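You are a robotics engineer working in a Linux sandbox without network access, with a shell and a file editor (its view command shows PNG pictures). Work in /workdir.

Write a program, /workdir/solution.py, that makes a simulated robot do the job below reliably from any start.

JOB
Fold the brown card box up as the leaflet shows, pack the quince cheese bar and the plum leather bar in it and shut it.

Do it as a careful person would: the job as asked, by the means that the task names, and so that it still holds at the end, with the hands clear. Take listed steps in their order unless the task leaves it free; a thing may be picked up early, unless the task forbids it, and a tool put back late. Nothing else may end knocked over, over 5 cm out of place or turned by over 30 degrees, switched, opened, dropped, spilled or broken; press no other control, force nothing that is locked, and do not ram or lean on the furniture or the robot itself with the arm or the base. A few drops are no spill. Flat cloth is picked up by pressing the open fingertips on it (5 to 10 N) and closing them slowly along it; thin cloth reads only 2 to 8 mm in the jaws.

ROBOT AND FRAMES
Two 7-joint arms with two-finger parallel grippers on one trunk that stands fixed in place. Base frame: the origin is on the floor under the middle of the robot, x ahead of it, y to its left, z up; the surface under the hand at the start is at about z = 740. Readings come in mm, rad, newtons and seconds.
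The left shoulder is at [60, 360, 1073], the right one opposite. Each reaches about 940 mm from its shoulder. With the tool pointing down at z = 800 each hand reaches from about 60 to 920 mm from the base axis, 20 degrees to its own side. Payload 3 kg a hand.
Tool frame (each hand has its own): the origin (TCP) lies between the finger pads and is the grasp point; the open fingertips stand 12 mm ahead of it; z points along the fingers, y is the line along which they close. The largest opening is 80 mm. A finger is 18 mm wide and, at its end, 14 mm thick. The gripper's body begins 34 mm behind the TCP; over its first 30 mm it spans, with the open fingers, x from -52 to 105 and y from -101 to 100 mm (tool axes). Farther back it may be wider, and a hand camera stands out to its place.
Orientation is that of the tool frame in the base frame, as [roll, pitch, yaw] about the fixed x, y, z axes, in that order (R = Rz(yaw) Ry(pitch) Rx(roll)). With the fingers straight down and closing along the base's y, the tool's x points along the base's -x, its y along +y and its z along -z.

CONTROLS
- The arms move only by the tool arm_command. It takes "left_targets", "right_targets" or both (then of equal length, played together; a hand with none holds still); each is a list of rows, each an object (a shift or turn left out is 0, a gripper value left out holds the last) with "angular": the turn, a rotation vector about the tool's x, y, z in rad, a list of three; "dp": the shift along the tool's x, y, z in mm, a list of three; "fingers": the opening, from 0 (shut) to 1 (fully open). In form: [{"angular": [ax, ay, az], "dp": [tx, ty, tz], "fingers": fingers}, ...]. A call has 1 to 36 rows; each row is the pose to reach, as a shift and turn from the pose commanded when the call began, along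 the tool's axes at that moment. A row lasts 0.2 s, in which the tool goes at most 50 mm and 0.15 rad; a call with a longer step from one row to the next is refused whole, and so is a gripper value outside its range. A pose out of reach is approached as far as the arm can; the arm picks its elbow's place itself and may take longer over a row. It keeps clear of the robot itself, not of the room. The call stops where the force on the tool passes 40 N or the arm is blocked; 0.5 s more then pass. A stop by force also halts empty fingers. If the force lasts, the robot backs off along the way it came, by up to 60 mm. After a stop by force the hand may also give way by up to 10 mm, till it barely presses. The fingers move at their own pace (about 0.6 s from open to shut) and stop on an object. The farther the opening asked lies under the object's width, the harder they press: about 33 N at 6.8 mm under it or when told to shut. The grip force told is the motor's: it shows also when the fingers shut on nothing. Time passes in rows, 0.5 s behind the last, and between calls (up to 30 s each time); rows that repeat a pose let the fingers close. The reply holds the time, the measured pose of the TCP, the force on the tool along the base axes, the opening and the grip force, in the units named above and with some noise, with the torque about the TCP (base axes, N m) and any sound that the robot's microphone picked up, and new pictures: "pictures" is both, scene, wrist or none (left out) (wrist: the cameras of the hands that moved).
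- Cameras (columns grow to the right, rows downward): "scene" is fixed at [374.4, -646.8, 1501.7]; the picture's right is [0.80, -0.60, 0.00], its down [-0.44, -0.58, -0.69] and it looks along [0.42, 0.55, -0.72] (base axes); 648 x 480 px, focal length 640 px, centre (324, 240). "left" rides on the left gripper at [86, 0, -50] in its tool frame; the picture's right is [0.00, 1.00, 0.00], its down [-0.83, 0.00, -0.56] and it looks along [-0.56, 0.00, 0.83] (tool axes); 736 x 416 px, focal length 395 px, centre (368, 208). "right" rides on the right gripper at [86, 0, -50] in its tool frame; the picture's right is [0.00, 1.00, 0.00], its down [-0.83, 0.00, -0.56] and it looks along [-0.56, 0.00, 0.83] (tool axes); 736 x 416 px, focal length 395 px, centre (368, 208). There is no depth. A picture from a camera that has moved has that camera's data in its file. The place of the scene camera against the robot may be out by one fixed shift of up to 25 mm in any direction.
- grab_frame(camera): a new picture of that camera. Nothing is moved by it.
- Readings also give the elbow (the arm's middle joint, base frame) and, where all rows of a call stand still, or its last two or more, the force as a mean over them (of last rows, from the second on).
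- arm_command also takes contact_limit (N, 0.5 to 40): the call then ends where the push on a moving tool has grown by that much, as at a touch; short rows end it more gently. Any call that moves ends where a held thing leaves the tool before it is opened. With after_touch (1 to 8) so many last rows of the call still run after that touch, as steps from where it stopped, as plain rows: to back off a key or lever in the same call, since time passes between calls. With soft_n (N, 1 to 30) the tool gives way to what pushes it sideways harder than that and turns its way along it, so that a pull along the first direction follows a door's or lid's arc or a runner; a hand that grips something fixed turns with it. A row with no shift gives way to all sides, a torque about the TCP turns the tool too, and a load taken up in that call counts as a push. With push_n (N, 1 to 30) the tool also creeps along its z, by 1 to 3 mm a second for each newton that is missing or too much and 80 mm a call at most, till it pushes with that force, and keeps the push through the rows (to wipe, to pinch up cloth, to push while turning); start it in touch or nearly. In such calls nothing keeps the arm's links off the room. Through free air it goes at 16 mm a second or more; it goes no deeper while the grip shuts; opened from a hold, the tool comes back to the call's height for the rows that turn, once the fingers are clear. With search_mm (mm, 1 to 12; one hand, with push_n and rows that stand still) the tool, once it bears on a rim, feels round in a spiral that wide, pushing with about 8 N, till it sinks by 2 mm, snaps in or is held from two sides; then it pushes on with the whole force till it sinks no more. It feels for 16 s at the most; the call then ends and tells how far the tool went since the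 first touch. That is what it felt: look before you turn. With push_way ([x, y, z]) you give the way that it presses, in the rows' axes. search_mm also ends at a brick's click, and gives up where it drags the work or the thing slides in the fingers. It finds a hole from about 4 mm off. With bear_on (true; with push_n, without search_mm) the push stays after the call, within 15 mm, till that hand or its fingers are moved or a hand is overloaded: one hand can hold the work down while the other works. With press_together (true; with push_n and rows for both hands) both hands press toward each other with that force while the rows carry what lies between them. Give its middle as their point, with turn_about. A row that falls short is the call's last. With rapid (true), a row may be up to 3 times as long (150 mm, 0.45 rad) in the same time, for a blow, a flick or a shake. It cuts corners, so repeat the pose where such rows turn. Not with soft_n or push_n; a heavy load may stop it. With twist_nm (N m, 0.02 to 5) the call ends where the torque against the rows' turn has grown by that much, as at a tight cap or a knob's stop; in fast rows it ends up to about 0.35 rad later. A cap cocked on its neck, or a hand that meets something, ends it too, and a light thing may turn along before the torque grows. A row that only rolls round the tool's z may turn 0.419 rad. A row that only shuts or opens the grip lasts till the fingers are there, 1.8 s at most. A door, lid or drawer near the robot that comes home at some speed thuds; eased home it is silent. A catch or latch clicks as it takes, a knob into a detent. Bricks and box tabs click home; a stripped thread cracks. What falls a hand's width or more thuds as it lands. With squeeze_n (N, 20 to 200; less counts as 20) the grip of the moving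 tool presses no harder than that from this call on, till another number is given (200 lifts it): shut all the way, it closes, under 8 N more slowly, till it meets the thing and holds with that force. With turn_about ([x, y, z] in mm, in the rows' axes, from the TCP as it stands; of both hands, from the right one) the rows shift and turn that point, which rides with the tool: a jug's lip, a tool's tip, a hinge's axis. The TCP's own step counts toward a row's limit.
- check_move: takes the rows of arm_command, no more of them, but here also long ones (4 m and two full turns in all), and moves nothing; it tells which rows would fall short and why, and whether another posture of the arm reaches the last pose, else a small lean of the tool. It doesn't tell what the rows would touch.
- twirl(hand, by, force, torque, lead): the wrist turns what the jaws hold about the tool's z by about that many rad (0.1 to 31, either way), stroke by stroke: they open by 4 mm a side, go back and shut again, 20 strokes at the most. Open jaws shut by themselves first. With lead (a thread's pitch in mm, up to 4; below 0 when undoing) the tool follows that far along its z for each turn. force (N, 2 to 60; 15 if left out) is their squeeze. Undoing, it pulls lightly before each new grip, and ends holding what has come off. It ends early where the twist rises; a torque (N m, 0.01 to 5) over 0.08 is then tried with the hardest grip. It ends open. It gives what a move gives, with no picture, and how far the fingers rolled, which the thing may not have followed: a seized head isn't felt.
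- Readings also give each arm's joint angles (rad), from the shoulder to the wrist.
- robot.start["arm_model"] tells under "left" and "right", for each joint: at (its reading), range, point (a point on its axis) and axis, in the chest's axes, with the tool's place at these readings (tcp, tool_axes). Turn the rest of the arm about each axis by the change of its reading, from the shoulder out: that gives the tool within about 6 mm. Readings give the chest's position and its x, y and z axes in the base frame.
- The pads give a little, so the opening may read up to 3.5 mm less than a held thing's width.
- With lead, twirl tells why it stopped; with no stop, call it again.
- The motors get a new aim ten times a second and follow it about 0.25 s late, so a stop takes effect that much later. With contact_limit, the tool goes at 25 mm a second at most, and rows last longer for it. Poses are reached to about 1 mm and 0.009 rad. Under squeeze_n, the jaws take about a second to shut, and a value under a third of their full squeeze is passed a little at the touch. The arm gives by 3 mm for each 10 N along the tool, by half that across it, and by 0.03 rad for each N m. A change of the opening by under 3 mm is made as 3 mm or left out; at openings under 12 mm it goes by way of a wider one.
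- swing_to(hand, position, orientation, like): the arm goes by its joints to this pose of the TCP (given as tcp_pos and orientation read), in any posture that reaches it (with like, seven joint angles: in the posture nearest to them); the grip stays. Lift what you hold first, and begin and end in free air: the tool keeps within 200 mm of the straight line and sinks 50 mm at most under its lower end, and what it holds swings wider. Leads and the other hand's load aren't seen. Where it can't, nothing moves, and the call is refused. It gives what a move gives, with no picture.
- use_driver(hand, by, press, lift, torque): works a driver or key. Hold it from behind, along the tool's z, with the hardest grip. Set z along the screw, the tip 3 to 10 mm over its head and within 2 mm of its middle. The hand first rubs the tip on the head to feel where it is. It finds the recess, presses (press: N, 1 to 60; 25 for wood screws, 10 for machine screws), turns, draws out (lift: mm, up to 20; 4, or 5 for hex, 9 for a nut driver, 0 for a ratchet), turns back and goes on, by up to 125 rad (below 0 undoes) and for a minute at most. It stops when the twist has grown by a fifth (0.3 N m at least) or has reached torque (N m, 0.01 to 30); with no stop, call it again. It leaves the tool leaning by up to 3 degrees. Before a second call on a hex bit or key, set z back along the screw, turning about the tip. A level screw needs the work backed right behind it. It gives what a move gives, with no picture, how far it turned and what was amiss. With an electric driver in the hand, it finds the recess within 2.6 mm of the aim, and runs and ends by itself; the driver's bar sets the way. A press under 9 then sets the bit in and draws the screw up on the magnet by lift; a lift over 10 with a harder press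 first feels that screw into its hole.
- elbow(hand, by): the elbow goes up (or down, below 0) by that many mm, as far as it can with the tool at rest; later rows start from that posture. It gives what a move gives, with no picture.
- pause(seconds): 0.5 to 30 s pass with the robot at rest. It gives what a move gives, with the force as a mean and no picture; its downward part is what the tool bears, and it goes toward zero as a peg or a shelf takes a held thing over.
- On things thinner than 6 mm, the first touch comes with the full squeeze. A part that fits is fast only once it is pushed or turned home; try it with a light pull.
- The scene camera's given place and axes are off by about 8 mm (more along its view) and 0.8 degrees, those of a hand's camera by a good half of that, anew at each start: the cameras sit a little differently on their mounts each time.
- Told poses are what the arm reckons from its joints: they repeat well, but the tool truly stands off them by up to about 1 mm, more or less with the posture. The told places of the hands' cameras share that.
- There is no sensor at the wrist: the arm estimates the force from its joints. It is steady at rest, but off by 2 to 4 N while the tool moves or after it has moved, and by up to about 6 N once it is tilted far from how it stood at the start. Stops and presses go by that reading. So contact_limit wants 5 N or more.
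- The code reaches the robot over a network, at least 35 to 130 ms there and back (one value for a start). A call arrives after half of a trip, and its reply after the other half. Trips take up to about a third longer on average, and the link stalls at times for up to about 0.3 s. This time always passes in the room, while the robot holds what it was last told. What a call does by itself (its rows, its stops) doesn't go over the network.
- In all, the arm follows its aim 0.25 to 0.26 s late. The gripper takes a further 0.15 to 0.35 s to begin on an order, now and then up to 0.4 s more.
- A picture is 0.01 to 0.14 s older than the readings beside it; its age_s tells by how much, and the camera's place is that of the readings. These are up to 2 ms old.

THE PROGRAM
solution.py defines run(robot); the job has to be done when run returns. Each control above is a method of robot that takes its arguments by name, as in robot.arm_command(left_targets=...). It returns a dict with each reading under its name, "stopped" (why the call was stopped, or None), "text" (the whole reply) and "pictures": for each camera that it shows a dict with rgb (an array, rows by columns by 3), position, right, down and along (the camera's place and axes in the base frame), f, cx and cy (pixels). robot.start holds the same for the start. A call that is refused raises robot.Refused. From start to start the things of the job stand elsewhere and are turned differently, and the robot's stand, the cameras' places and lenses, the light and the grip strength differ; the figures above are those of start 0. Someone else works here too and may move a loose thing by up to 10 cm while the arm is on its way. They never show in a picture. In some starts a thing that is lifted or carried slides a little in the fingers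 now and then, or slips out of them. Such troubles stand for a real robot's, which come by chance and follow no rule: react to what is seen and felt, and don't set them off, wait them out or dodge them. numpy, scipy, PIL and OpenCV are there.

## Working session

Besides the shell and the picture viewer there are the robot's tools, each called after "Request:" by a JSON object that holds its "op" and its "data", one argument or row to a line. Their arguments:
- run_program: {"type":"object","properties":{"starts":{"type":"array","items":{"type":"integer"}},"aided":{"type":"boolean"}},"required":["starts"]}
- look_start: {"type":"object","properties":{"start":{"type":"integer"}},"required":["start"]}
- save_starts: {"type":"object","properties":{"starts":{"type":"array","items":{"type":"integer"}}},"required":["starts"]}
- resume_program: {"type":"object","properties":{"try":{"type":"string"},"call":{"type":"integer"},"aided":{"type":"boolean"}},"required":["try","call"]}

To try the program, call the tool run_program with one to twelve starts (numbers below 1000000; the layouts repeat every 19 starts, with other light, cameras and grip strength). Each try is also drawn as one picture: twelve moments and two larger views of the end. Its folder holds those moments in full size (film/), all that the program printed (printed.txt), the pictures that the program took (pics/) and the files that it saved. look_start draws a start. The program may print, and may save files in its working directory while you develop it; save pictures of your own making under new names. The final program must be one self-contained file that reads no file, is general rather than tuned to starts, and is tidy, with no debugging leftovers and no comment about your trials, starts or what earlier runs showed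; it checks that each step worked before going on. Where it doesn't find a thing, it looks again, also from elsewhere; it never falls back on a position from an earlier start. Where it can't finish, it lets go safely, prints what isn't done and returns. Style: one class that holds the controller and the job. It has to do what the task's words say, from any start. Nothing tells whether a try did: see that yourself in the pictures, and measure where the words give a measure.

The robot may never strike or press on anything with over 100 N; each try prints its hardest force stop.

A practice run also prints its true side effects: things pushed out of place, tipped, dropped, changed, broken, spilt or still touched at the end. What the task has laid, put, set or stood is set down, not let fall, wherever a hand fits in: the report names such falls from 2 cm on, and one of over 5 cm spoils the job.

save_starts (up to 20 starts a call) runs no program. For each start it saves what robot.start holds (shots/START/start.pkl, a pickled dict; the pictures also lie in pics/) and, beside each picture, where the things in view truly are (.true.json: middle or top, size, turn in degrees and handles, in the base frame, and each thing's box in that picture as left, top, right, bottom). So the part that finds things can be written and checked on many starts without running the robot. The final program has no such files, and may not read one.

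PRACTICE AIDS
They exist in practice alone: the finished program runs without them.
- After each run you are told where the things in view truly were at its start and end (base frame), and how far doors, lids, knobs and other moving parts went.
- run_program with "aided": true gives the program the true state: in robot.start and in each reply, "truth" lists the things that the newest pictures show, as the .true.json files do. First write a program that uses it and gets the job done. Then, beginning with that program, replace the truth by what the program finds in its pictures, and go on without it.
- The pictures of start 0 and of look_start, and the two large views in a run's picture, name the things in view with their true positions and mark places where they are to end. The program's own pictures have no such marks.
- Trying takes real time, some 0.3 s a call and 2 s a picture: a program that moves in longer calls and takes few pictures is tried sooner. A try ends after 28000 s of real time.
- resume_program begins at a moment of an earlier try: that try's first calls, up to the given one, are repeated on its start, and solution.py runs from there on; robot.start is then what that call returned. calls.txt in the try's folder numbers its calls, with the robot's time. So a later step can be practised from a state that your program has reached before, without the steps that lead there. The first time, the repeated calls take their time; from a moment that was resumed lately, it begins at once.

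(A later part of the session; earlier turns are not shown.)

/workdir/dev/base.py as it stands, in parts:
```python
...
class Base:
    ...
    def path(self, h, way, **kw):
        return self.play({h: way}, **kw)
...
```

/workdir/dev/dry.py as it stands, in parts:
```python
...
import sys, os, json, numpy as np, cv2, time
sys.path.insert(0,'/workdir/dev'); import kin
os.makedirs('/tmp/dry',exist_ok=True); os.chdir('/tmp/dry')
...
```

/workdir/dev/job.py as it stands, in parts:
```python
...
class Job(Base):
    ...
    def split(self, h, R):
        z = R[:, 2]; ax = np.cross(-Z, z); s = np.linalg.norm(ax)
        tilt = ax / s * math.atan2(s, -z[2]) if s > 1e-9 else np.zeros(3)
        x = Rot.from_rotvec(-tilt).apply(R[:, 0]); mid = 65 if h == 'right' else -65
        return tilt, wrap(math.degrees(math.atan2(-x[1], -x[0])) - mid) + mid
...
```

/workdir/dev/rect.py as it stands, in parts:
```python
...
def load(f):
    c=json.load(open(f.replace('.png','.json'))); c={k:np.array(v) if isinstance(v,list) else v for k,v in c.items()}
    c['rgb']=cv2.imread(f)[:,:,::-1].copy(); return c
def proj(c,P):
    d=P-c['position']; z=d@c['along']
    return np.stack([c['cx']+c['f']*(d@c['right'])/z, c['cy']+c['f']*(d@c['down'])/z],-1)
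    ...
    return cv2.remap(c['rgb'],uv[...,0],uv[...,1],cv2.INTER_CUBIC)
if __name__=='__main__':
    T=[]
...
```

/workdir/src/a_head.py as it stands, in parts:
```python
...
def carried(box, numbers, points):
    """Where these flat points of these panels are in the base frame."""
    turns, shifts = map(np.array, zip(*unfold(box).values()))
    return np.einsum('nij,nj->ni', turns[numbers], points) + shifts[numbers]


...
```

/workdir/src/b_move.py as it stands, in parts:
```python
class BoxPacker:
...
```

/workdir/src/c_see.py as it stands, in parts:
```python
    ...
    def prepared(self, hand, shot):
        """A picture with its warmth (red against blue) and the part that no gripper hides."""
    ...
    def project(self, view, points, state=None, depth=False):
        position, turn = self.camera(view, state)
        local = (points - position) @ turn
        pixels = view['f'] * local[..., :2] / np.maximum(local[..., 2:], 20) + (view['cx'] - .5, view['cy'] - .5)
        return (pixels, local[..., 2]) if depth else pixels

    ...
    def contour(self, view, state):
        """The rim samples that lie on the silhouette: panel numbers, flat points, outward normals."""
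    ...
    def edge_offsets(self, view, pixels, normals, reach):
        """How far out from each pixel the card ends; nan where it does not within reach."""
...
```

```bash
cd /workdir; f(){ sed 's/e[-+][-+]=[0-9]* //g; s/s[-+]=[0-9]* //g; s/\(top\|inner\|front\)=[0-9]* //g; s/\.0//g' | cut -c1-170; }; echo 13; grep -A14 "a wing stand" runs/041_start13/trace.txt | f; for s in 9 14 3; do echo == $s; n=$(grep -n "ready for packing" runs/041_start$s/trace.txt | tail -1| cut -d: -f1); tail -n +$((n+18)) runs/041_start$s/trace.txt | head -$([ $s = 9 ] && echo 52 || echo 42) | f | tail -n $([ $s = 9 ] && echo 50 || echo 26); done
```

```text
13
ok c257 t538 a wing stand | w+=90
    c258 t540 l[540, 420, 1000] o80 F[-2, 1, 1] back=2 flap=46 w+=90 box[664, -80, 741, -1]
    c259 t542 r[691, -413, 970] o80 F[1, 0, 0] back=2 flap=46 w+=90 box[664, -80, 741, -1]
  look 260 r t542 sh10 (94 -78 178.9) w-=0 err x-1.5 y2.2 yaw-0.1 w--0.7
  !! 261 right hand out of reach, approached as far as the arm can: row 25 (row 25: the arm is stretched; short by 9 mm and 052 rad)
    c261 t548 r[767, -38, 833] o33.8 F[1, -1, 0] back=2 flap=46 w+=90 box[664, -80, 741, -1]
  !! 262 right hand out of reach, approached as far as the arm can: row 4 (row 4: the arm is stretched; short by 10 mm and 0 rad)
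    c262 t550 r[768, -38, 853] o39.9 F[0, -1, 0] back=2 flap=46 w+=90 box[664, -80, 741, -1]
    c263 t556 r[688, -415, 970] o79.8 F[2, -1, 1] back=2 flap=46 w+=90 box[664, -80, 741, -1]
  look 264 r t556 sh0.99 (93 -78 179.3) w-=0 err x-2 y1.7 yaw0.3 w--0.7
  !! 265 right hand out of reach, approached as far as the arm can: row 25 (row 25: the arm is stretched; short by 7 mm and 052 rad)
    c265 t562 r[764, -37, 831] o33.8 F[2, 0, 0] back=2 flap=46 w+=90 box[664, -80, 741, -1]
  !! 266 right hand out of reach, approached as far as the arm can: row 4 (row 4: the arm is stretched; short by 11 mm and 0 rad)
    c266 t564 r[767, -38, 850] o39.9 F[1, -1, 1] back=2 flap=46 w+=90 box[664, -80, 741, -1]
    c267 t570 r[688, -414, 971] o79.8 F[0, 0, 0] back=2 flap=46 w+=90 box[664, -80, 741, -1]
== 9
    c318 t640 l[518, 33, 778] o34.4 F[1, -1, -1] w-=95 back=4 flap=46 w+=95 box[610, 82, 741, 180]
    c319 t641 l[518, 33, 777] o2.9 F[1, -1, -2] w-=95 back=4 flap=46 w+=95 box[610, 81, 741, 180]
    c320 t643 l[520, 140, 778] o2.9 F[1, -1, -2] w-=95 back=4 flap=46 w+=95 box[612, 189, 742, 180]
    c321 t644 l[520, 139, 778] o33.8 F[0, -1, -2] w-=95 back=4 flap=46 w+=95 box[612, 189, 741, -180]
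    c322 t645 l[518, 140, 828] o33.8 F[2, 0, -2] w-=95 back=4 flap=46 w+=95 box[612, 189, 741, -180]
    c323 t648 l[612, 294, 1020] o80 F[0, -1, -2] w-=95 back=4 flap=46 w+=95 box[612, 189, 741, -180]
  look 324 l t648 sh0.95 (90 189 -0.2) lid=-2 back=5 err x0 y0.2 yaw-0.2 lid-0.8 back0.8
    c325 t652 l[579, -115, 781] o55.9 F[1, 0, 0] w-=95 back=4 flap=46 w+=95 box[612, 189, 741, -180]
    c326 t653 l[578, -115, 781] o2.9 F[1, 1, 0] w-=95 back=5 flap=70 w+=95 box[614, 188, 741, 180]
    c327 t658 l[581, 227, 927] o2.9 F[1, 1, -1] w-=95 back=90 lid=34 flap=52 w+=95 box[615, 199, 741, 179]
    c328 t660 r[612, -54, 969] o80 F[-2, 0, -1] w-=95 back=88 lid=36 flap=51 w+=95 box[615, 199, 741, 179]
  look 329 r t660 sh10 (93 203 -1)  err x-0.3 y4 yaw0 BAD
     truth x=615 y=199 back=88 lid=36 flap=51 w-=95 w+=95 e+-=84
    c330 t662 l[581, 248, 927] o39.7 F[3, 0, -4] w-=95 back=88 lid=12 flap=47 w+=95 box[615, 199, 741, 179]
    c331 t666 r[538, -420, 999] o80 F[-1, 1, -2] w-=95 back=32 lid=12 flap=47 w+=95 box[615, 199, 741, 179]
    c332 t671 l[617, 303, 1020] o79.8 F[0, 0, -1] w-=95 back=32 lid=12 flap=47 w+=95 box[615, 199, 741, 179]
  look 333 l t671 sh0.99 (93 200 -1.1) lid=5 back=35 err x-0.3 y0.5 yaw-0.1 lid-7.5 back3 BAD
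     truth x=615 y=199 back=32 lid=12 flap=47 w-=95 w+=95 e+-=85
    c334 t675 l[580, -41, 912] o55.9 F[0, 0, -1] w-=95 back=32 lid=12 flap=47 w+=95 box[615, 199, 741, 179]
    c335 t676 l[580, -41, 912] o2.9 F[0, 0, -1] w-=95 back=32 lid=13 flap=47 w+=95 box[615, 199, 741, 179]
    c336 t680 l[585, 236, 926] o2.9 F[2, 0, -3] w-=95 back=90 lid=34 flap=51 w+=95 box[616, 199, 741, 178]
    c337 t683 r[610, -44, 971] o80 F[-1, 0, -1] w-=95 back=90 lid=34 flap=50 w+=95 box[616, 199, 741, 179]
  look 338 r t683 sh0.99 (94 203 -1.8)  err x0 y4.3 yaw-0.8 BAD
     truth x=616 y=199 back=90 lid=34 flap=50 w-=95 w+=95 e+-=85
    c339 t688 r[646, 104, 840] o60 F[0, 0, -1] w-=95 back=90 lid=34 flap=50 w+=95 box[616, 200, 741, 179]
    c340 t689 l[588, 296, 932] o39.7 F[3, 0, -5] w-=95 back=90 lid=33 flap=47 w+=95 box[617, 200, 741, 179]
    c341 t693 r[646, 133, 807] o60 F[-2, -2, 1] w-=95 back=90 lid=71 flap=47 w+=95 box[617, 201, 741, 179]
    c342 t699 l[618, 322, 823] o0 F[0, 0, -2] w-=95 back=90 lid=71 flap=47 w+=95 box[617, 201, 741, 179]
    c343 t701 l[617, 284, 807] o0 F[0, 4, -4] w-=95 back=90 lid=68 flap=101 w+=95 box[617, 201, 741, 179]
    c344 t702 r[646, 133, 808] o59.9 F[-6, -6, 7] w-=95 back=90 lid=68 flap=101 w+=95 box[618, 202, 741, 179]
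    c345 t703 r[647, 134, 802] o60 F[-2, -2, 4] w-=95 back=89 lid=78 flap=107 w+=95 box[618, 202, 741, 179]
    c346 t704 r[647, 134, 798] o59.9 F[-2, -2, 3] w-=95 back=87 lid=84 flap=104 w+=95 box[618, 202, 741, 179]
    c347 t705 l[618, 311, 812] o0 F[0, -1, -4] w-=95 back=87 lid=85 flap=91 w+=95 box[618, 203, 741, 179]
    c348 t706 r[647, 135, 795] o60.2 F[1, 0, 3] w-=95 back=87 lid=88 flap=90 w+=95 box[618, 203, 741, 179]
    c349 t707 r[646, 136, 792] o60.4 F[0, -2, 4] w-=95 back=87 lid=90 flap=89 w+=95 box[618, 203, 741, 179]
    c350 t708 r[646, 136, 790] o60.4 F[2, 0, 4] w-=95 back=87 lid=93 flap=87 w+=95 box[618, 203, 741, 179]
    c351 t709 l[618, 350, 830] o0 F[1, -1, -3] w-=95 back=88 lid=94 flap=86 w+=95 box[618, 203, 741, 179]
    c352 t711 r[645, 36, 947] o60 F[-2, 1, -2] w-=94 back=88 lid=94 flap=86 w+=95 box[618, 203, 741, 179]
    c353 t715 r[538, -420, 1000] o80 F[0, 2, 0] w-=94 back=88 lid=94 flap=86 w+=95 box[618, 203, 741, 179]
    c354 t717 l[617, 303, 1020] o80 F[1, 0, -1] w-=94 back=88 lid=94 flap=86 w+=95 box[618, 203, 741, 179]
  look 355 l t717 sh0.97 (96 203 -1.1) lid=85 back=89 err x-0.4 y0.4 yaw-0.1 lid-9.4 back1.5 BAD
     truth x=618 y=203 back=88 lid=94 flap=86 w-=94 w+=95 e+-=89
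ok c355 t717 box shut | back=88 lid=94 flap=86 e+-=89
    c356 t719 l[541, 420, 1000] o80 F[0, -1, -2] w-=94 back=88 lid=94 flap=86 w+=95 box[618, 203, 741, 179]
== 14
     truth x=610 y=206 back=30 lid=14 flap=46 w-=94 w+=94 e+-=84
    c311 t641 l[579, -41, 908] o55.8 F[0, -2, -1] back=30 w-=94 lid=14 flap=46 w+=94 box[610, 206, 741, 180]
    c312 t642 l[579, -41, 908] o2.9 F[0, -1, -2] back=30 w-=94 lid=13 flap=47 w+=94 box[610, 206, 741, -180]
    c313 t646 l[579, 242, 927] o2.9 F[-4, -5, -3] back=89 w-=94 lid=35 flap=51 w+=94 box[609, 207, 741, 180]
    c314 t649 r[610, -38, 972] o80 F[1, -2, 0] back=88 w-=94 lid=36 flap=51 w+=94 box[609, 207, 741, 180]
  look 315 r t649 sh10 (88 207 -0.5)  err x0 y0.4 yaw-0.5
    c316 t653 r[638, 113, 840] o59.8 F[2, -6, 0] back=90 w-=94 lid=34 flap=51 w+=94 box[609, 207, 741, 180]
    c317 t655 l[579, 304, 932] o39.8 F[-4, -2, -3] back=91 w-=94 lid=33 flap=47 w+=94 box[609, 207, 741, 179]
    c318 t658 r[638, 143, 808] o60.1 F[0, -2, 3] back=92 w-=94 lid=67 flap=47 w+=94 box[609, 209, 741, 180]
    c319 t664 l[609, 330, 822] o0 F[-1, -2, -2] back=92 w-=94 lid=68 flap=47 w+=94 box[609, 209, 741, 180]
    c320 t667 l[609, 292, 808] o0 F[-1, 3, -3] back=92 w-=94 lid=66 flap=99 w+=94 box[609, 209, 741, 180]
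    c321 t668 r[639, 142, 809] o60.1 F[-2, -8, 12] back=92 w-=94 lid=65 flap=100 w+=94 box[610, 209, 741, -180]
    c322 t669 r[640, 143, 808] o60.2 F[-1, -6, 13] back=92 w-=94 lid=66 flap=103 w+=94 box[610, 209, 741, -180]
    c323 t670 r[640, 144, 804] o60.5 F[-1, -4, 12] back=92 w-=94 lid=71 flap=108 w+=94 box[610, 209, 741, -180]
    c324 t671 r[640, 144, 803] o60.5 F[-3, -6, 16] back=92 w-=94 lid=71 flap=109 w+=94 box[610, 209, 741, -180]
    c325 t672 r[640, 144, 803] o60.5 F[-4, -9, 21] back=92 w-=94 lid=71 flap=110 w+=94 box[610, 209, 741, -180]
    c326 t674 l[608, 302, 866] o40 F[0, -2, -2] back=92 w-=94 lid=71 flap=110 w+=94 box[611, 209, 741, -180]
    c327 t677 r[638, 119, 845] o66 F[2, -2, -2] back=86 w-=94 lid=63 flap=64 w+=94 box[610, 211, 741, -179]
    c328 t681 r[540, -419, 1000] o80 F[0, -2, 0] back=85 w-=94 lid=63 flap=66 w+=94 box[610, 211, 741, -179]
    c329 t683 l[609, 311, 1021] o80 F[0, -2, -2] back=85 w-=94 lid=38 flap=63 w+=94 box[610, 211, 741, -179]
  look 330 l t683 sh0.91 (90 211 0.3) lid=1 back=65 err x0.6 y-0.5 yaw-0.7 lid-37.2 back-19.7 BAD
     truth x=610 y=211 back=85 lid=38 flap=63 w-=94 w+=94 e+-=92
    c331 t690 l[579, 236, 923] o56 F[-2, -4, -5] back=85 w-=94 lid=38 flap=63 w+=94 box[610, 211, 741, -179]
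    c332 t691 l[579, 236, 923] o0 F[-2, -4, -5] back=85 w-=94 lid=38 flap=63 w+=94 box[610, 211, 741, -179]
    c333 t693 l[578, 258, 921] o40 F[-3, -5, -3] back=85 w-=94 lid=38 flap=63 w+=94 box[610, 211, 741, -179]
    c334 t699 l[608, 315, 1020] o80 F[-1, -2, -1] back=85 w-=94 lid=38 flap=63 w+=94 box[610, 211, 741, -179]
== 3
    c384 t728 r[641, 127, 808] o60 F[1, -1, 6] w-=92 lid=66 back=94 flap=47 w+=95 box[613, 194, 741, 179]
    c385 t734 l[613, 316, 823] o0 F[0, 1, 1] w-=92 lid=68 back=93 flap=47 w+=95 box[614, 194, 741, 179]
    c386 t736 l[613, 278, 809] o0 F[0, 5, 3] w-=92 lid=65 back=93 flap=101 w+=95 box[614, 194, 741, 179]
    c387 t737 r[642, 126, 809] o60 F[-4, -6, 14] w-=92 lid=64 back=93 flap=102 w+=95 box[614, 194, 741, 179]
    c388 t738 r[642, 128, 806] o60 F[-3, -4, 15] w-=92 lid=68 back=93 flap=107 w+=95 box[614, 194, 741, 179]
    c389 t739 r[642, 128, 804] o60 F[-4, -7, 17] w-=92 lid=69 back=93 flap=109 w+=94 box[614, 194, 741, 179]
    c390 t740 r[642, 128, 804] o60.4 F[-6, -8, 22] w-=92 lid=69 back=94 flap=110 w+=94 box[615, 194, 741, 179]
    c391 t741 r[643, 129, 804] o60.4 F[-5, -9, 25] w-=92 lid=69 back=94 flap=110 w+=94 box[615, 194, 741, 179]
    c392 t744 l[614, 287, 867] o39.9 F[-1, 1, 0] w-=92 lid=69 back=94 flap=109 w+=94 box[615, 195, 741, 179]
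    c393 t747 r[640, 104, 845] o67.3 F[1, 0, 2] w-=92 lid=61 back=89 flap=63 w+=94 box[615, 196, 741, 180]
    c394 t752 r[541, -420, 1000] o80.2 F[0, 0, 0] w-=92 lid=62 back=86 flap=66 w+=94 box[615, 196, 741, 180]
    c395 t754 l[614, 296, 1021] o80.2 F[0, 2, 0] w-=92 lid=37 back=86 flap=64 w+=94 box[615, 196, 741, 180]
  look 396 l t754 sh0.95 (94 197 -1) lid=1 back=67 err x-0.4 y0.8 yaw-1 lid-36.4 back-19.2 BAD
     truth x=615 y=196 back=86 lid=37 flap=64 w-=92 w+=94 e+-=98
    c397 t761 l[585, 225, 922] o55.9 F[2, 1, 1] w-=92 lid=37 back=86 flap=64 w+=94 box[615, 196, 741, 180]
    c398 t762 l[584, 225, 922] o0 F[2, 1, 2] w-=92 lid=37 back=86 flap=64 w+=94 box[615, 196, 741, 180]
    c399 t764 l[584, 247, 919] o39.9 F[2, -1, 1] w-=92 lid=37 back=86 flap=64 w+=94 box[615, 196, 741, 180]
    c400 t770 l[615, 300, 1020] o80.2 F[0, 0, 0] w-=92 lid=37 back=86 flap=64 w+=94 box[615, 196, 741, 180]
  look 401 l t770 sh0.95 (94 197 -1) lid=1 back=65 err x-0.5 y1.1 yaw-1 lid-36.4 back-21.1 BAD
     truth x=615 y=196 back=86 lid=37 flap=64 w-=92 w+=94 e+-=98
    c402 t777 l[585, 226, 922] o55.9 F[2, 2, 2] w-=92 lid=37 back=86 flap=64 w+=94 box[615, 196, 741, 180]
    c403 t779 l[585, 226, 922] o0 F[2, 2, 2] w-=92 lid=37 back=86 flap=64 w+=94 box[615, 196, 741, 180]
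    c404 t781 l[584, 247, 920] o39.9 F[2, -1, 2] w-=92 lid=37 back=86 flap=64 w+=94 box[615, 196, 741, 180]
    c405 t787 l[615, 300, 1020] o80.2 F[-1, 2, -1] w-=92 lid=37 back=86 flap=64 w+=94 box[615, 196, 741, 180]
  look 406 l t787 sh0.95 (93 197 -1) lid=1 back=65 err x-0.6 y1.1 yaw-1 lid-36.4 back-21.2 BAD
     truth x=615 y=196 back=86 lid=37 flap=64 w-=92 w+=94 e+-=98
```

View /workdir/runs/041_start9/film.png

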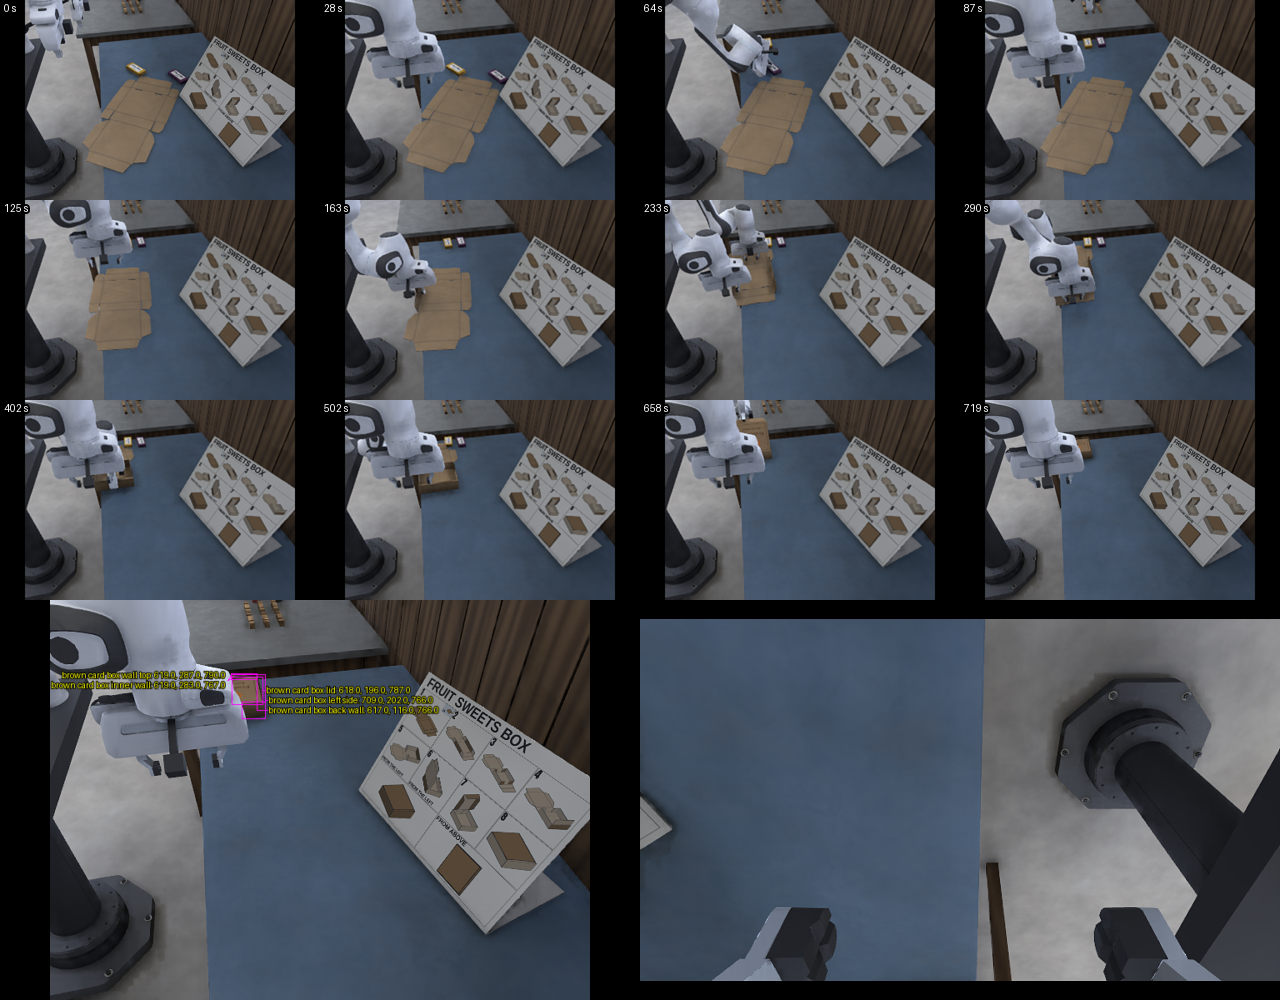

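```bash
cd /workdir; cat > dev/lv.py <<'E'
"""offline access to the pictures of a run"""
import sys,json,pickle,glob,os; sys.path.insert(0,'/workdir/dev')
from rect import load
exec(''.join(open(f).read() for f in sorted(glob.glob('/workdir/src/[a-f]_*.py'))))
def entries(run):
    L=pickle.load(open(f'{run}/log.pkl','rb')); P=[(f,np.array(json.load(open(f))['position'])) for f in sorted(glob.glob(f'{run}/pics/*.json')) if not os.path.basename(f).startswith('000')]
    k=0
    for e in L:
        while k<len(P) and (abs(P[k][1]-e['position']).max()>.2 or e['hand'] not in P[k][0]): k+=1
        if k==len(P): return
        e['file']=P[k][0].replace('.json','.png'); k+=1
        yield e
def setup(e):
    j=BoxPacker.__new__(BoxPacker); j.reply=e['reply']; j.state=dict(e['state']); j.card_warmth=e['warmth']; j.edge,j.table_end=e['edge']
    return j,j.prepared(e['hand'],load(e['file']))
def overlay(j,view,state):
    im=np.clip(view['rgb']*(0.5+0.5*view['seen'][...,None]),0,255).astype(np.uint8).copy()
    n,p,nr=j.contour(view,state)
    if len(n):
        px=j.project(view,carried(state,n,p),state); off=j.edge_offsets(view,px,nr,3)
        for q,o in zip(px,off): cv2.circle(im,(int(round(q[0])),int(round(q[1]))),1,(0,255,0) if abs(o)<1.5 else (255,0,0),-1)
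    return im
if __name__=='__main__':
    ims=[]
    for a in sys.argv[1:]:
        run,ns=a.split(':'); E={e['n']:e for e in entries(glob.glob(f'/workdir/runs/{run.replace("_","_start")}')[0])}
        for n in ns.split(','):
            e=E[int(n)]; j,v=setup(e); im=overlay(j,v,e.get('result',e['state'])) if e['state'] else v['rgb'].astype(np.uint8)
            cv2.putText(im,f'{run}:{n}',(5,20),0,.6,(255,255,0),2); ims.append(im)
    ims+=[ims[0]*0]*(len(ims)%2)
    cv2.imwrite('/workdir/pics/a.png',np.vstack([np.hstack(ims[k:k+2]) for k in range(0,len(ims),2)])[...,::-1])
E
python3 dev/lv.py 041_9:262,324,329,333,355 041_3:396
```

```text
(no output)
```

View /workdir/pics/a.png

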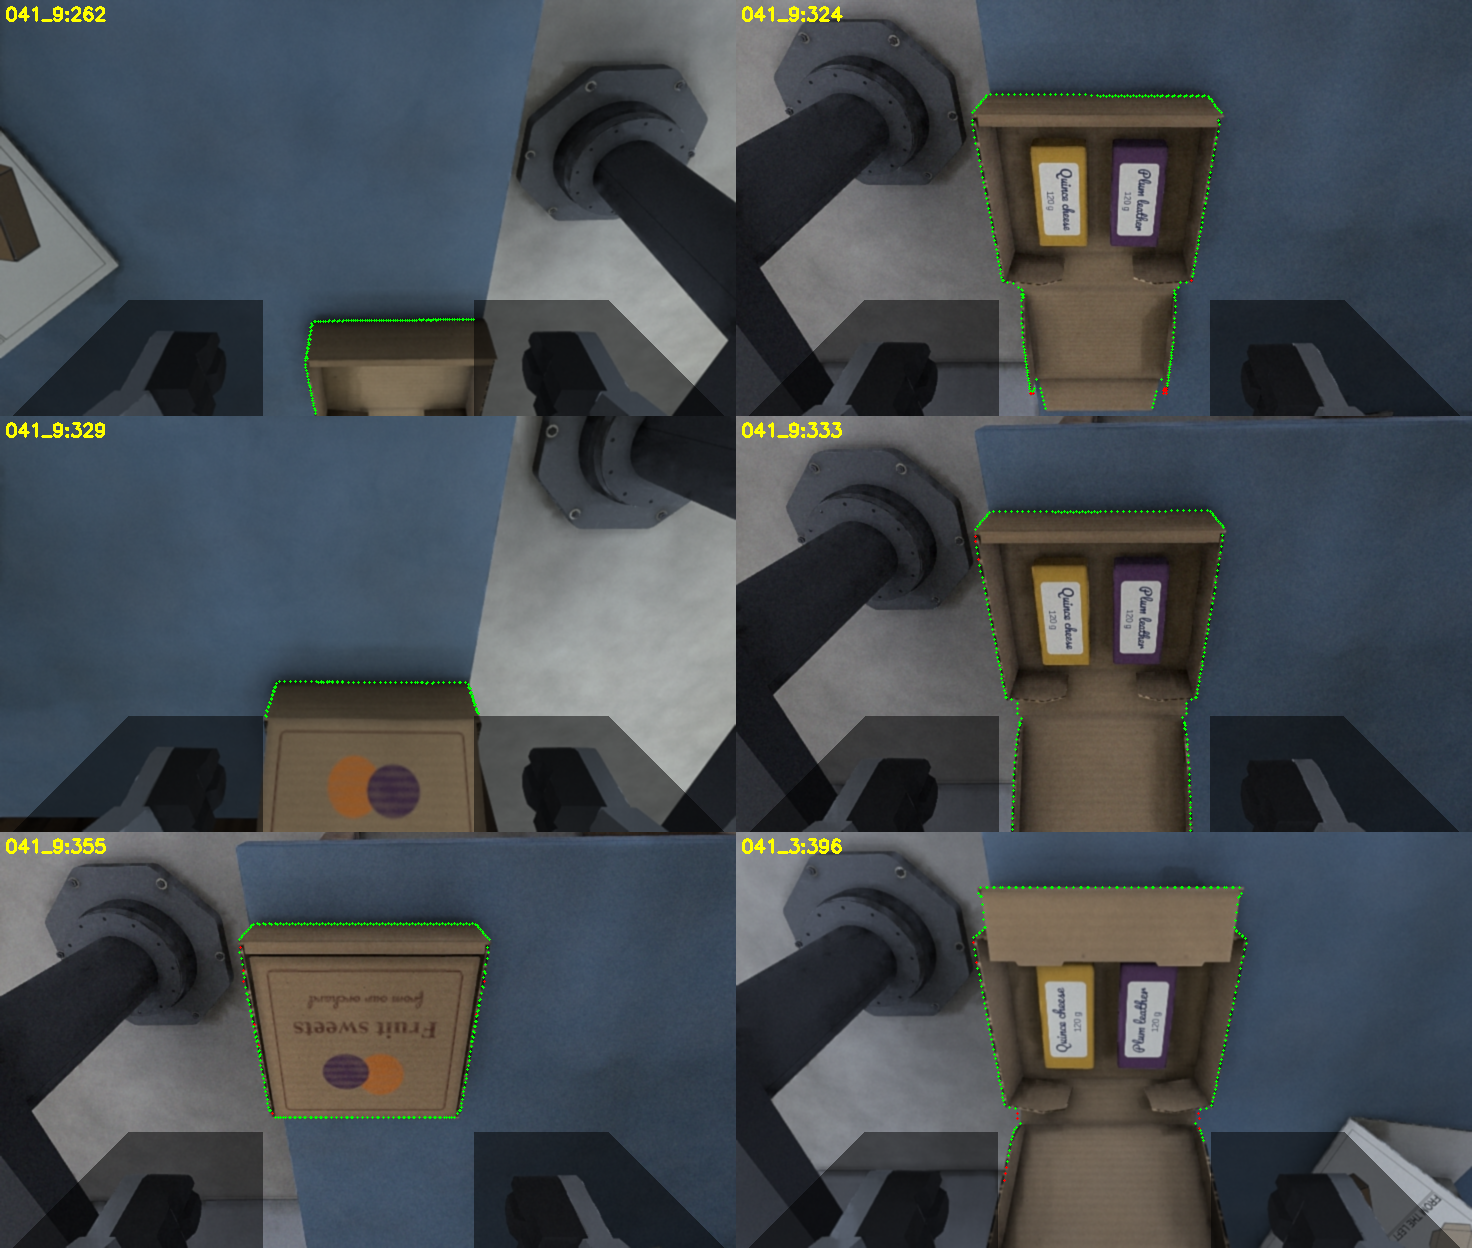

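```bash
cd /workdir; f(){ sed 's/\.0\b//g' | cut -c1-160; }; grep -v "^    c" runs/041_start3/trace.txt | head -70 | f | grep -v "^  bar"; grep -B3 -A3 "passed its limit" runs/041_start9/trace.txt runs/041_start13/trace.txt -h | f
```

```text
survey t26 edge 521 end 498 err -0.3 0.5 -0.8
  !! 29 stopped in row 5 (left hand): the held thing left the tool; the commanded pose is now the measured one
  look 45 r t79 sh0.95 (161 -155 -25.8) s-=-1 err x-2.4 y0 yaw-0.8 s--0.6
  look 51 r t88 sh0.95 (110 -173 -18) s-=1 err x-2.3 y0.3 yaw-1 s-0.7
  look 53 r t90 sh0.94 (109 -173 -18) s-=1 err x-2.7 y-0.1 yaw-1 s-1
  look 59 r t99 sh0.96 (102 -172 -16.4) s-=1 err x-2.4 y0.2 yaw-0.4 s-0.7
  look 61 r t101 sh0.90 (102 -172 -16.3) s-=2 err x-2.5 y0.1 yaw-0.3 s-1.6
  look 67 r t109 sh0.93 (99 -170 -15.3) s-=1 err x-2.9 y0.5 yaw-0.3 s-0.6
  look 69 r t111 sh0.91 (99 -171 -15.2) s-=1 err x-3.2 y0 yaw-0.2 s-1.1
  look 75 r t119 sh0.93 (97 -166 -13.9) s-=1 err x-2.4 y0.4 yaw-0.9 s-0.7
  look 77 r t121 sh0.89 (97 -166 -13.8) s-=2 err x-2.1 y-0.2 yaw-0.8 s-1.5
  look 83 r t129 sh0.94 (96 -166 -13) s-=1 err x-2.3 y0.4 yaw-1 s-1
  look 85 r t131 sh0.89 (96 -166 -13) s-=2 err x-2.3 y0.2 yaw-1 s-1.5
  look 91 r t139 sh0.96 (95 -165 -12.1) s-=1 err x-2.3 y-0.5 yaw-0.1 s-0.9
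  look 93 r t141 sh0.92 (95 -165 -12.1) s-=1 err x-2.5 y-0.1 yaw-0.1 s-1.2
  look 99 r t149 sh0.95 (95 -165 -11.3) s-=1 err x-2.3 y0.2 yaw-0.3 s-1.3
  look 101 r t151 sh0.90 (95 -165 -11.3) s-=2 err x-2.3 y0.1 yaw-0.3 s-1.6
  look 107 r t164 sh0.92 (94 -166 -12.1) s-=50 err x-2.6 y-0.3 yaw-0.1 s-0.2
ok c107 t164 a side bent | s-=50
  look 108 r t164 sh0.90 (94 -166 -12.1) s-=50 err x-2.7 y-0.4 yaw-0.1 s-0.3
  look 115 r t176 sh0.93 (86 -161 -0.9) s-=49 err x-2.6 y-1 yaw-0.9 s--0.8
  look 121 r t193 sh0.93 (103 -162 -1.2) s-=67 err x-2.5 y-1.3 yaw-0.2 s--0.2
  look 128 r t204 sh0.87 (85 -160 -0.6) s-=67 err x-2 y-0.5 yaw-0.6 s--0.1
  look 134 r t221 sh0.87 (89 -160 -0.7) s-=80 err x-1.8 y-0.8 yaw-0.7 s--0
ok c134 t221 a side stand | s-=80
  look 136 r t223 sh0.87 (89 -159 -0.7) s+=1 err x-2.4 y-0.3 yaw-0.7 s+0.2
  look 143 r t241 sh0.84 (84 -181 179.3) s+=1 err x-2 y-1.7 yaw-0.7 s+0.8
  look 149 r t258 sh0.90 (84 -181 178.6) s+=51 err x-2.3 y-1.3 yaw-0.4 s+1
ok c149 t258 a side bent | s+=50
  look 150 r t258 sh0.90 (84 -181 178.6) s+=51 err x-2.3 y-1.2 yaw-0.4 s+1.1
  look 156 r t276 sh0.90 (93 -181 178.7) s+=78 err x-3.2 y-1.8 yaw-0.3 s+0.9
ok c156 t276 a side stand | s+=77
  look 158 r t278 sh0.93 (93 -181 178.8)  err x-2.8 y-1.7 yaw-0.2
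  ear e++ 0 true 0.1
  ear e-+ 0 true -1.1
  look 165 r t288 sh0.99 (66 -62 179.1)  err x-2.4 y-1.3 yaw-0.9
  ear e++ 0 true 0.1
  ear e-+ 0 true -1.1
  look 167 l t291 sh0.92 (68 -59 179)  err x0.2 y2.4 yaw-1
  look 170 r t295 sh0.98 (66 -62 179.1)  err x-3.5 y-1.4 yaw-0.9
  ear e++ 0 true 0.1
  ear e-+ 0 true -1.1
  look 184 r t334 sh0.91 (64 -61 178.3)  err x-2.1 y0.4 yaw-0.7
  ear e++ 84 true 84.1
  ear e-+ 83 true 83.7
ok c184 t334 ears are not folded in | e-+=84 e++=84
  look 187 l t340 sh0.86 (66 -60 178.2)  err x-0 y1.2 yaw-0.8
  ear e+- 0 true 0.2
  ear e-- 0 true -1.1
  look 189 r t342 sh0.94 (63 -61 178.2)  err x-2.5 y0.4 yaw-0.8
  look 192 l t346 sh0.91 (66 -59 178.1)  err x-0.1 y1.5 yaw-0.9
  ear e+- 0 true 0.2
  ear e-- 0 true -1.1
  look 206 l t384 sh0.92 (66 -60 178.6)  err x-0.4 y1 yaw-0.4
  ear e+- 85 true 84
  ear e-- 84 true 83.6
ok c206 t384 ears are not folded in | e--=84 e+-=84
  look 209 r t390 sh0.96 (64 -61 178.6) front=0 err x-2.2 y-0.2 yaw-0.4 front0.4
  look 217 r t410 sh0.93 (65 -60 178.6) front=28 err x-2.2 y1.2 yaw-0.4 front-0.6
ok c217 t410 front wall raised | front=28
  look 219 r t411 sh0.92 (64 -60 178.6) front=28 err x-2.6 y1.3 yaw-0.4 front-0.8
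  look 221 l t414 sh0.92 (66 -60 178.5)  err x-0.7 y1.2 yaw-0.5
  look 225 r t419 sh0.90 (64 -60 178.6)  err x-2.7 y0.8 yaw-0.4
  look 243 r t450 sh0.99 (64 -61 178.6) front=90 err x-2.7 y1.1 yaw-0.4 front0.5
ok c243 t450 front wall locked | front=90 top=71 inner=108 s-=92 e-+=90 e--=81 s+=90 e++=90
  look 47 r t94 sh0.95 (155 -273 -27.4) s-=2 err x-1.3 y1 yaw-0.4 s-2.1
    c48 t97 r[662, -299, 761] o79.6 F[-1, 0, 0]  box[678, -274, 742, 153]
    c49 t98 r[663, -299, 756] o79.4 F[-6, 0, 16]  box[678, -274, 741, 153]
  !! 50 stopped in row 12 (right hand): the force on the tool passed its limit at 40 N (the readings are from after the stop); the commanded pose is now the mea
    c50 t102 r[607, -186, 756] o79.6 F[0, 1, 0]  box[633, -176, 741, 168]
    c51 t103 r[607, -186, 815] o79.6 F[0, 0, 0]  box[633, -176, 742, 168]
    c52 t106 r[603, -352, 970] o79.6 F[-1, 2, -2]  box[633, -176, 742, 168]
--
    c244 t509 l[538, 150, 752] o50 F[-2, 0, -1] e--=83 s-=81 back=4 lid=-2 e-+=84 flap=47 e+-=84 front=51 s+=81 top=49 inner=61 e++=84 box[654, -80, 741, 0]
    c245 t511 l[538, 150, 752] o2.7 F[0, 0, 0] e--=83 s-=81 back=4 e-+=84 flap=46 e+-=84 w+=19 front=51 s+=81 top=49 inner=61 e++=84 box[654, -80, 748, 0]
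    c246 t514 l[573, 149, 772] o2.7 F[-4, 1, 5] e--=83 s-=81 back=3 e-+=84 flap=46 e+-=84 w+=102 front=51 s+=81 top=49 inner=61 e++=84 box[654, -80, 746, 0]
  !! 247 stopped in row 6 (left hand): the force on the tool passed its limit at 40 N (the readings are from after the stop); the commanded pose is now the meas
    c247 t516 l[557, 151, 770] o2.7 F[-1, 1, 2] e--=83 s-=81 back=2 e-+=84 flap=46 e+-=84 w+=67 front=51 s+=81 top=49 inner=61 e++=84 box[657, -78, 745, 0]
    c248 t518 l[534, 151, 825] o39.9 F[0, 0, -2] e--=83 s-=81 back=3 e-+=84 flap=46 e+-=84 w+=50 front=51 s+=81 top=49 inner=61 e++=84 box[657, -78, 741, 0]
    c249 t520 l[623, 254, 969] o79.8 F[-1, 1, -1] e--=83 s-=81 back=3 e-+=84 flap=46 e+-=84 w+=50 front=51 s+=81 top=49 inner=61 e++=84 box[657, -78, 741, 0]
```

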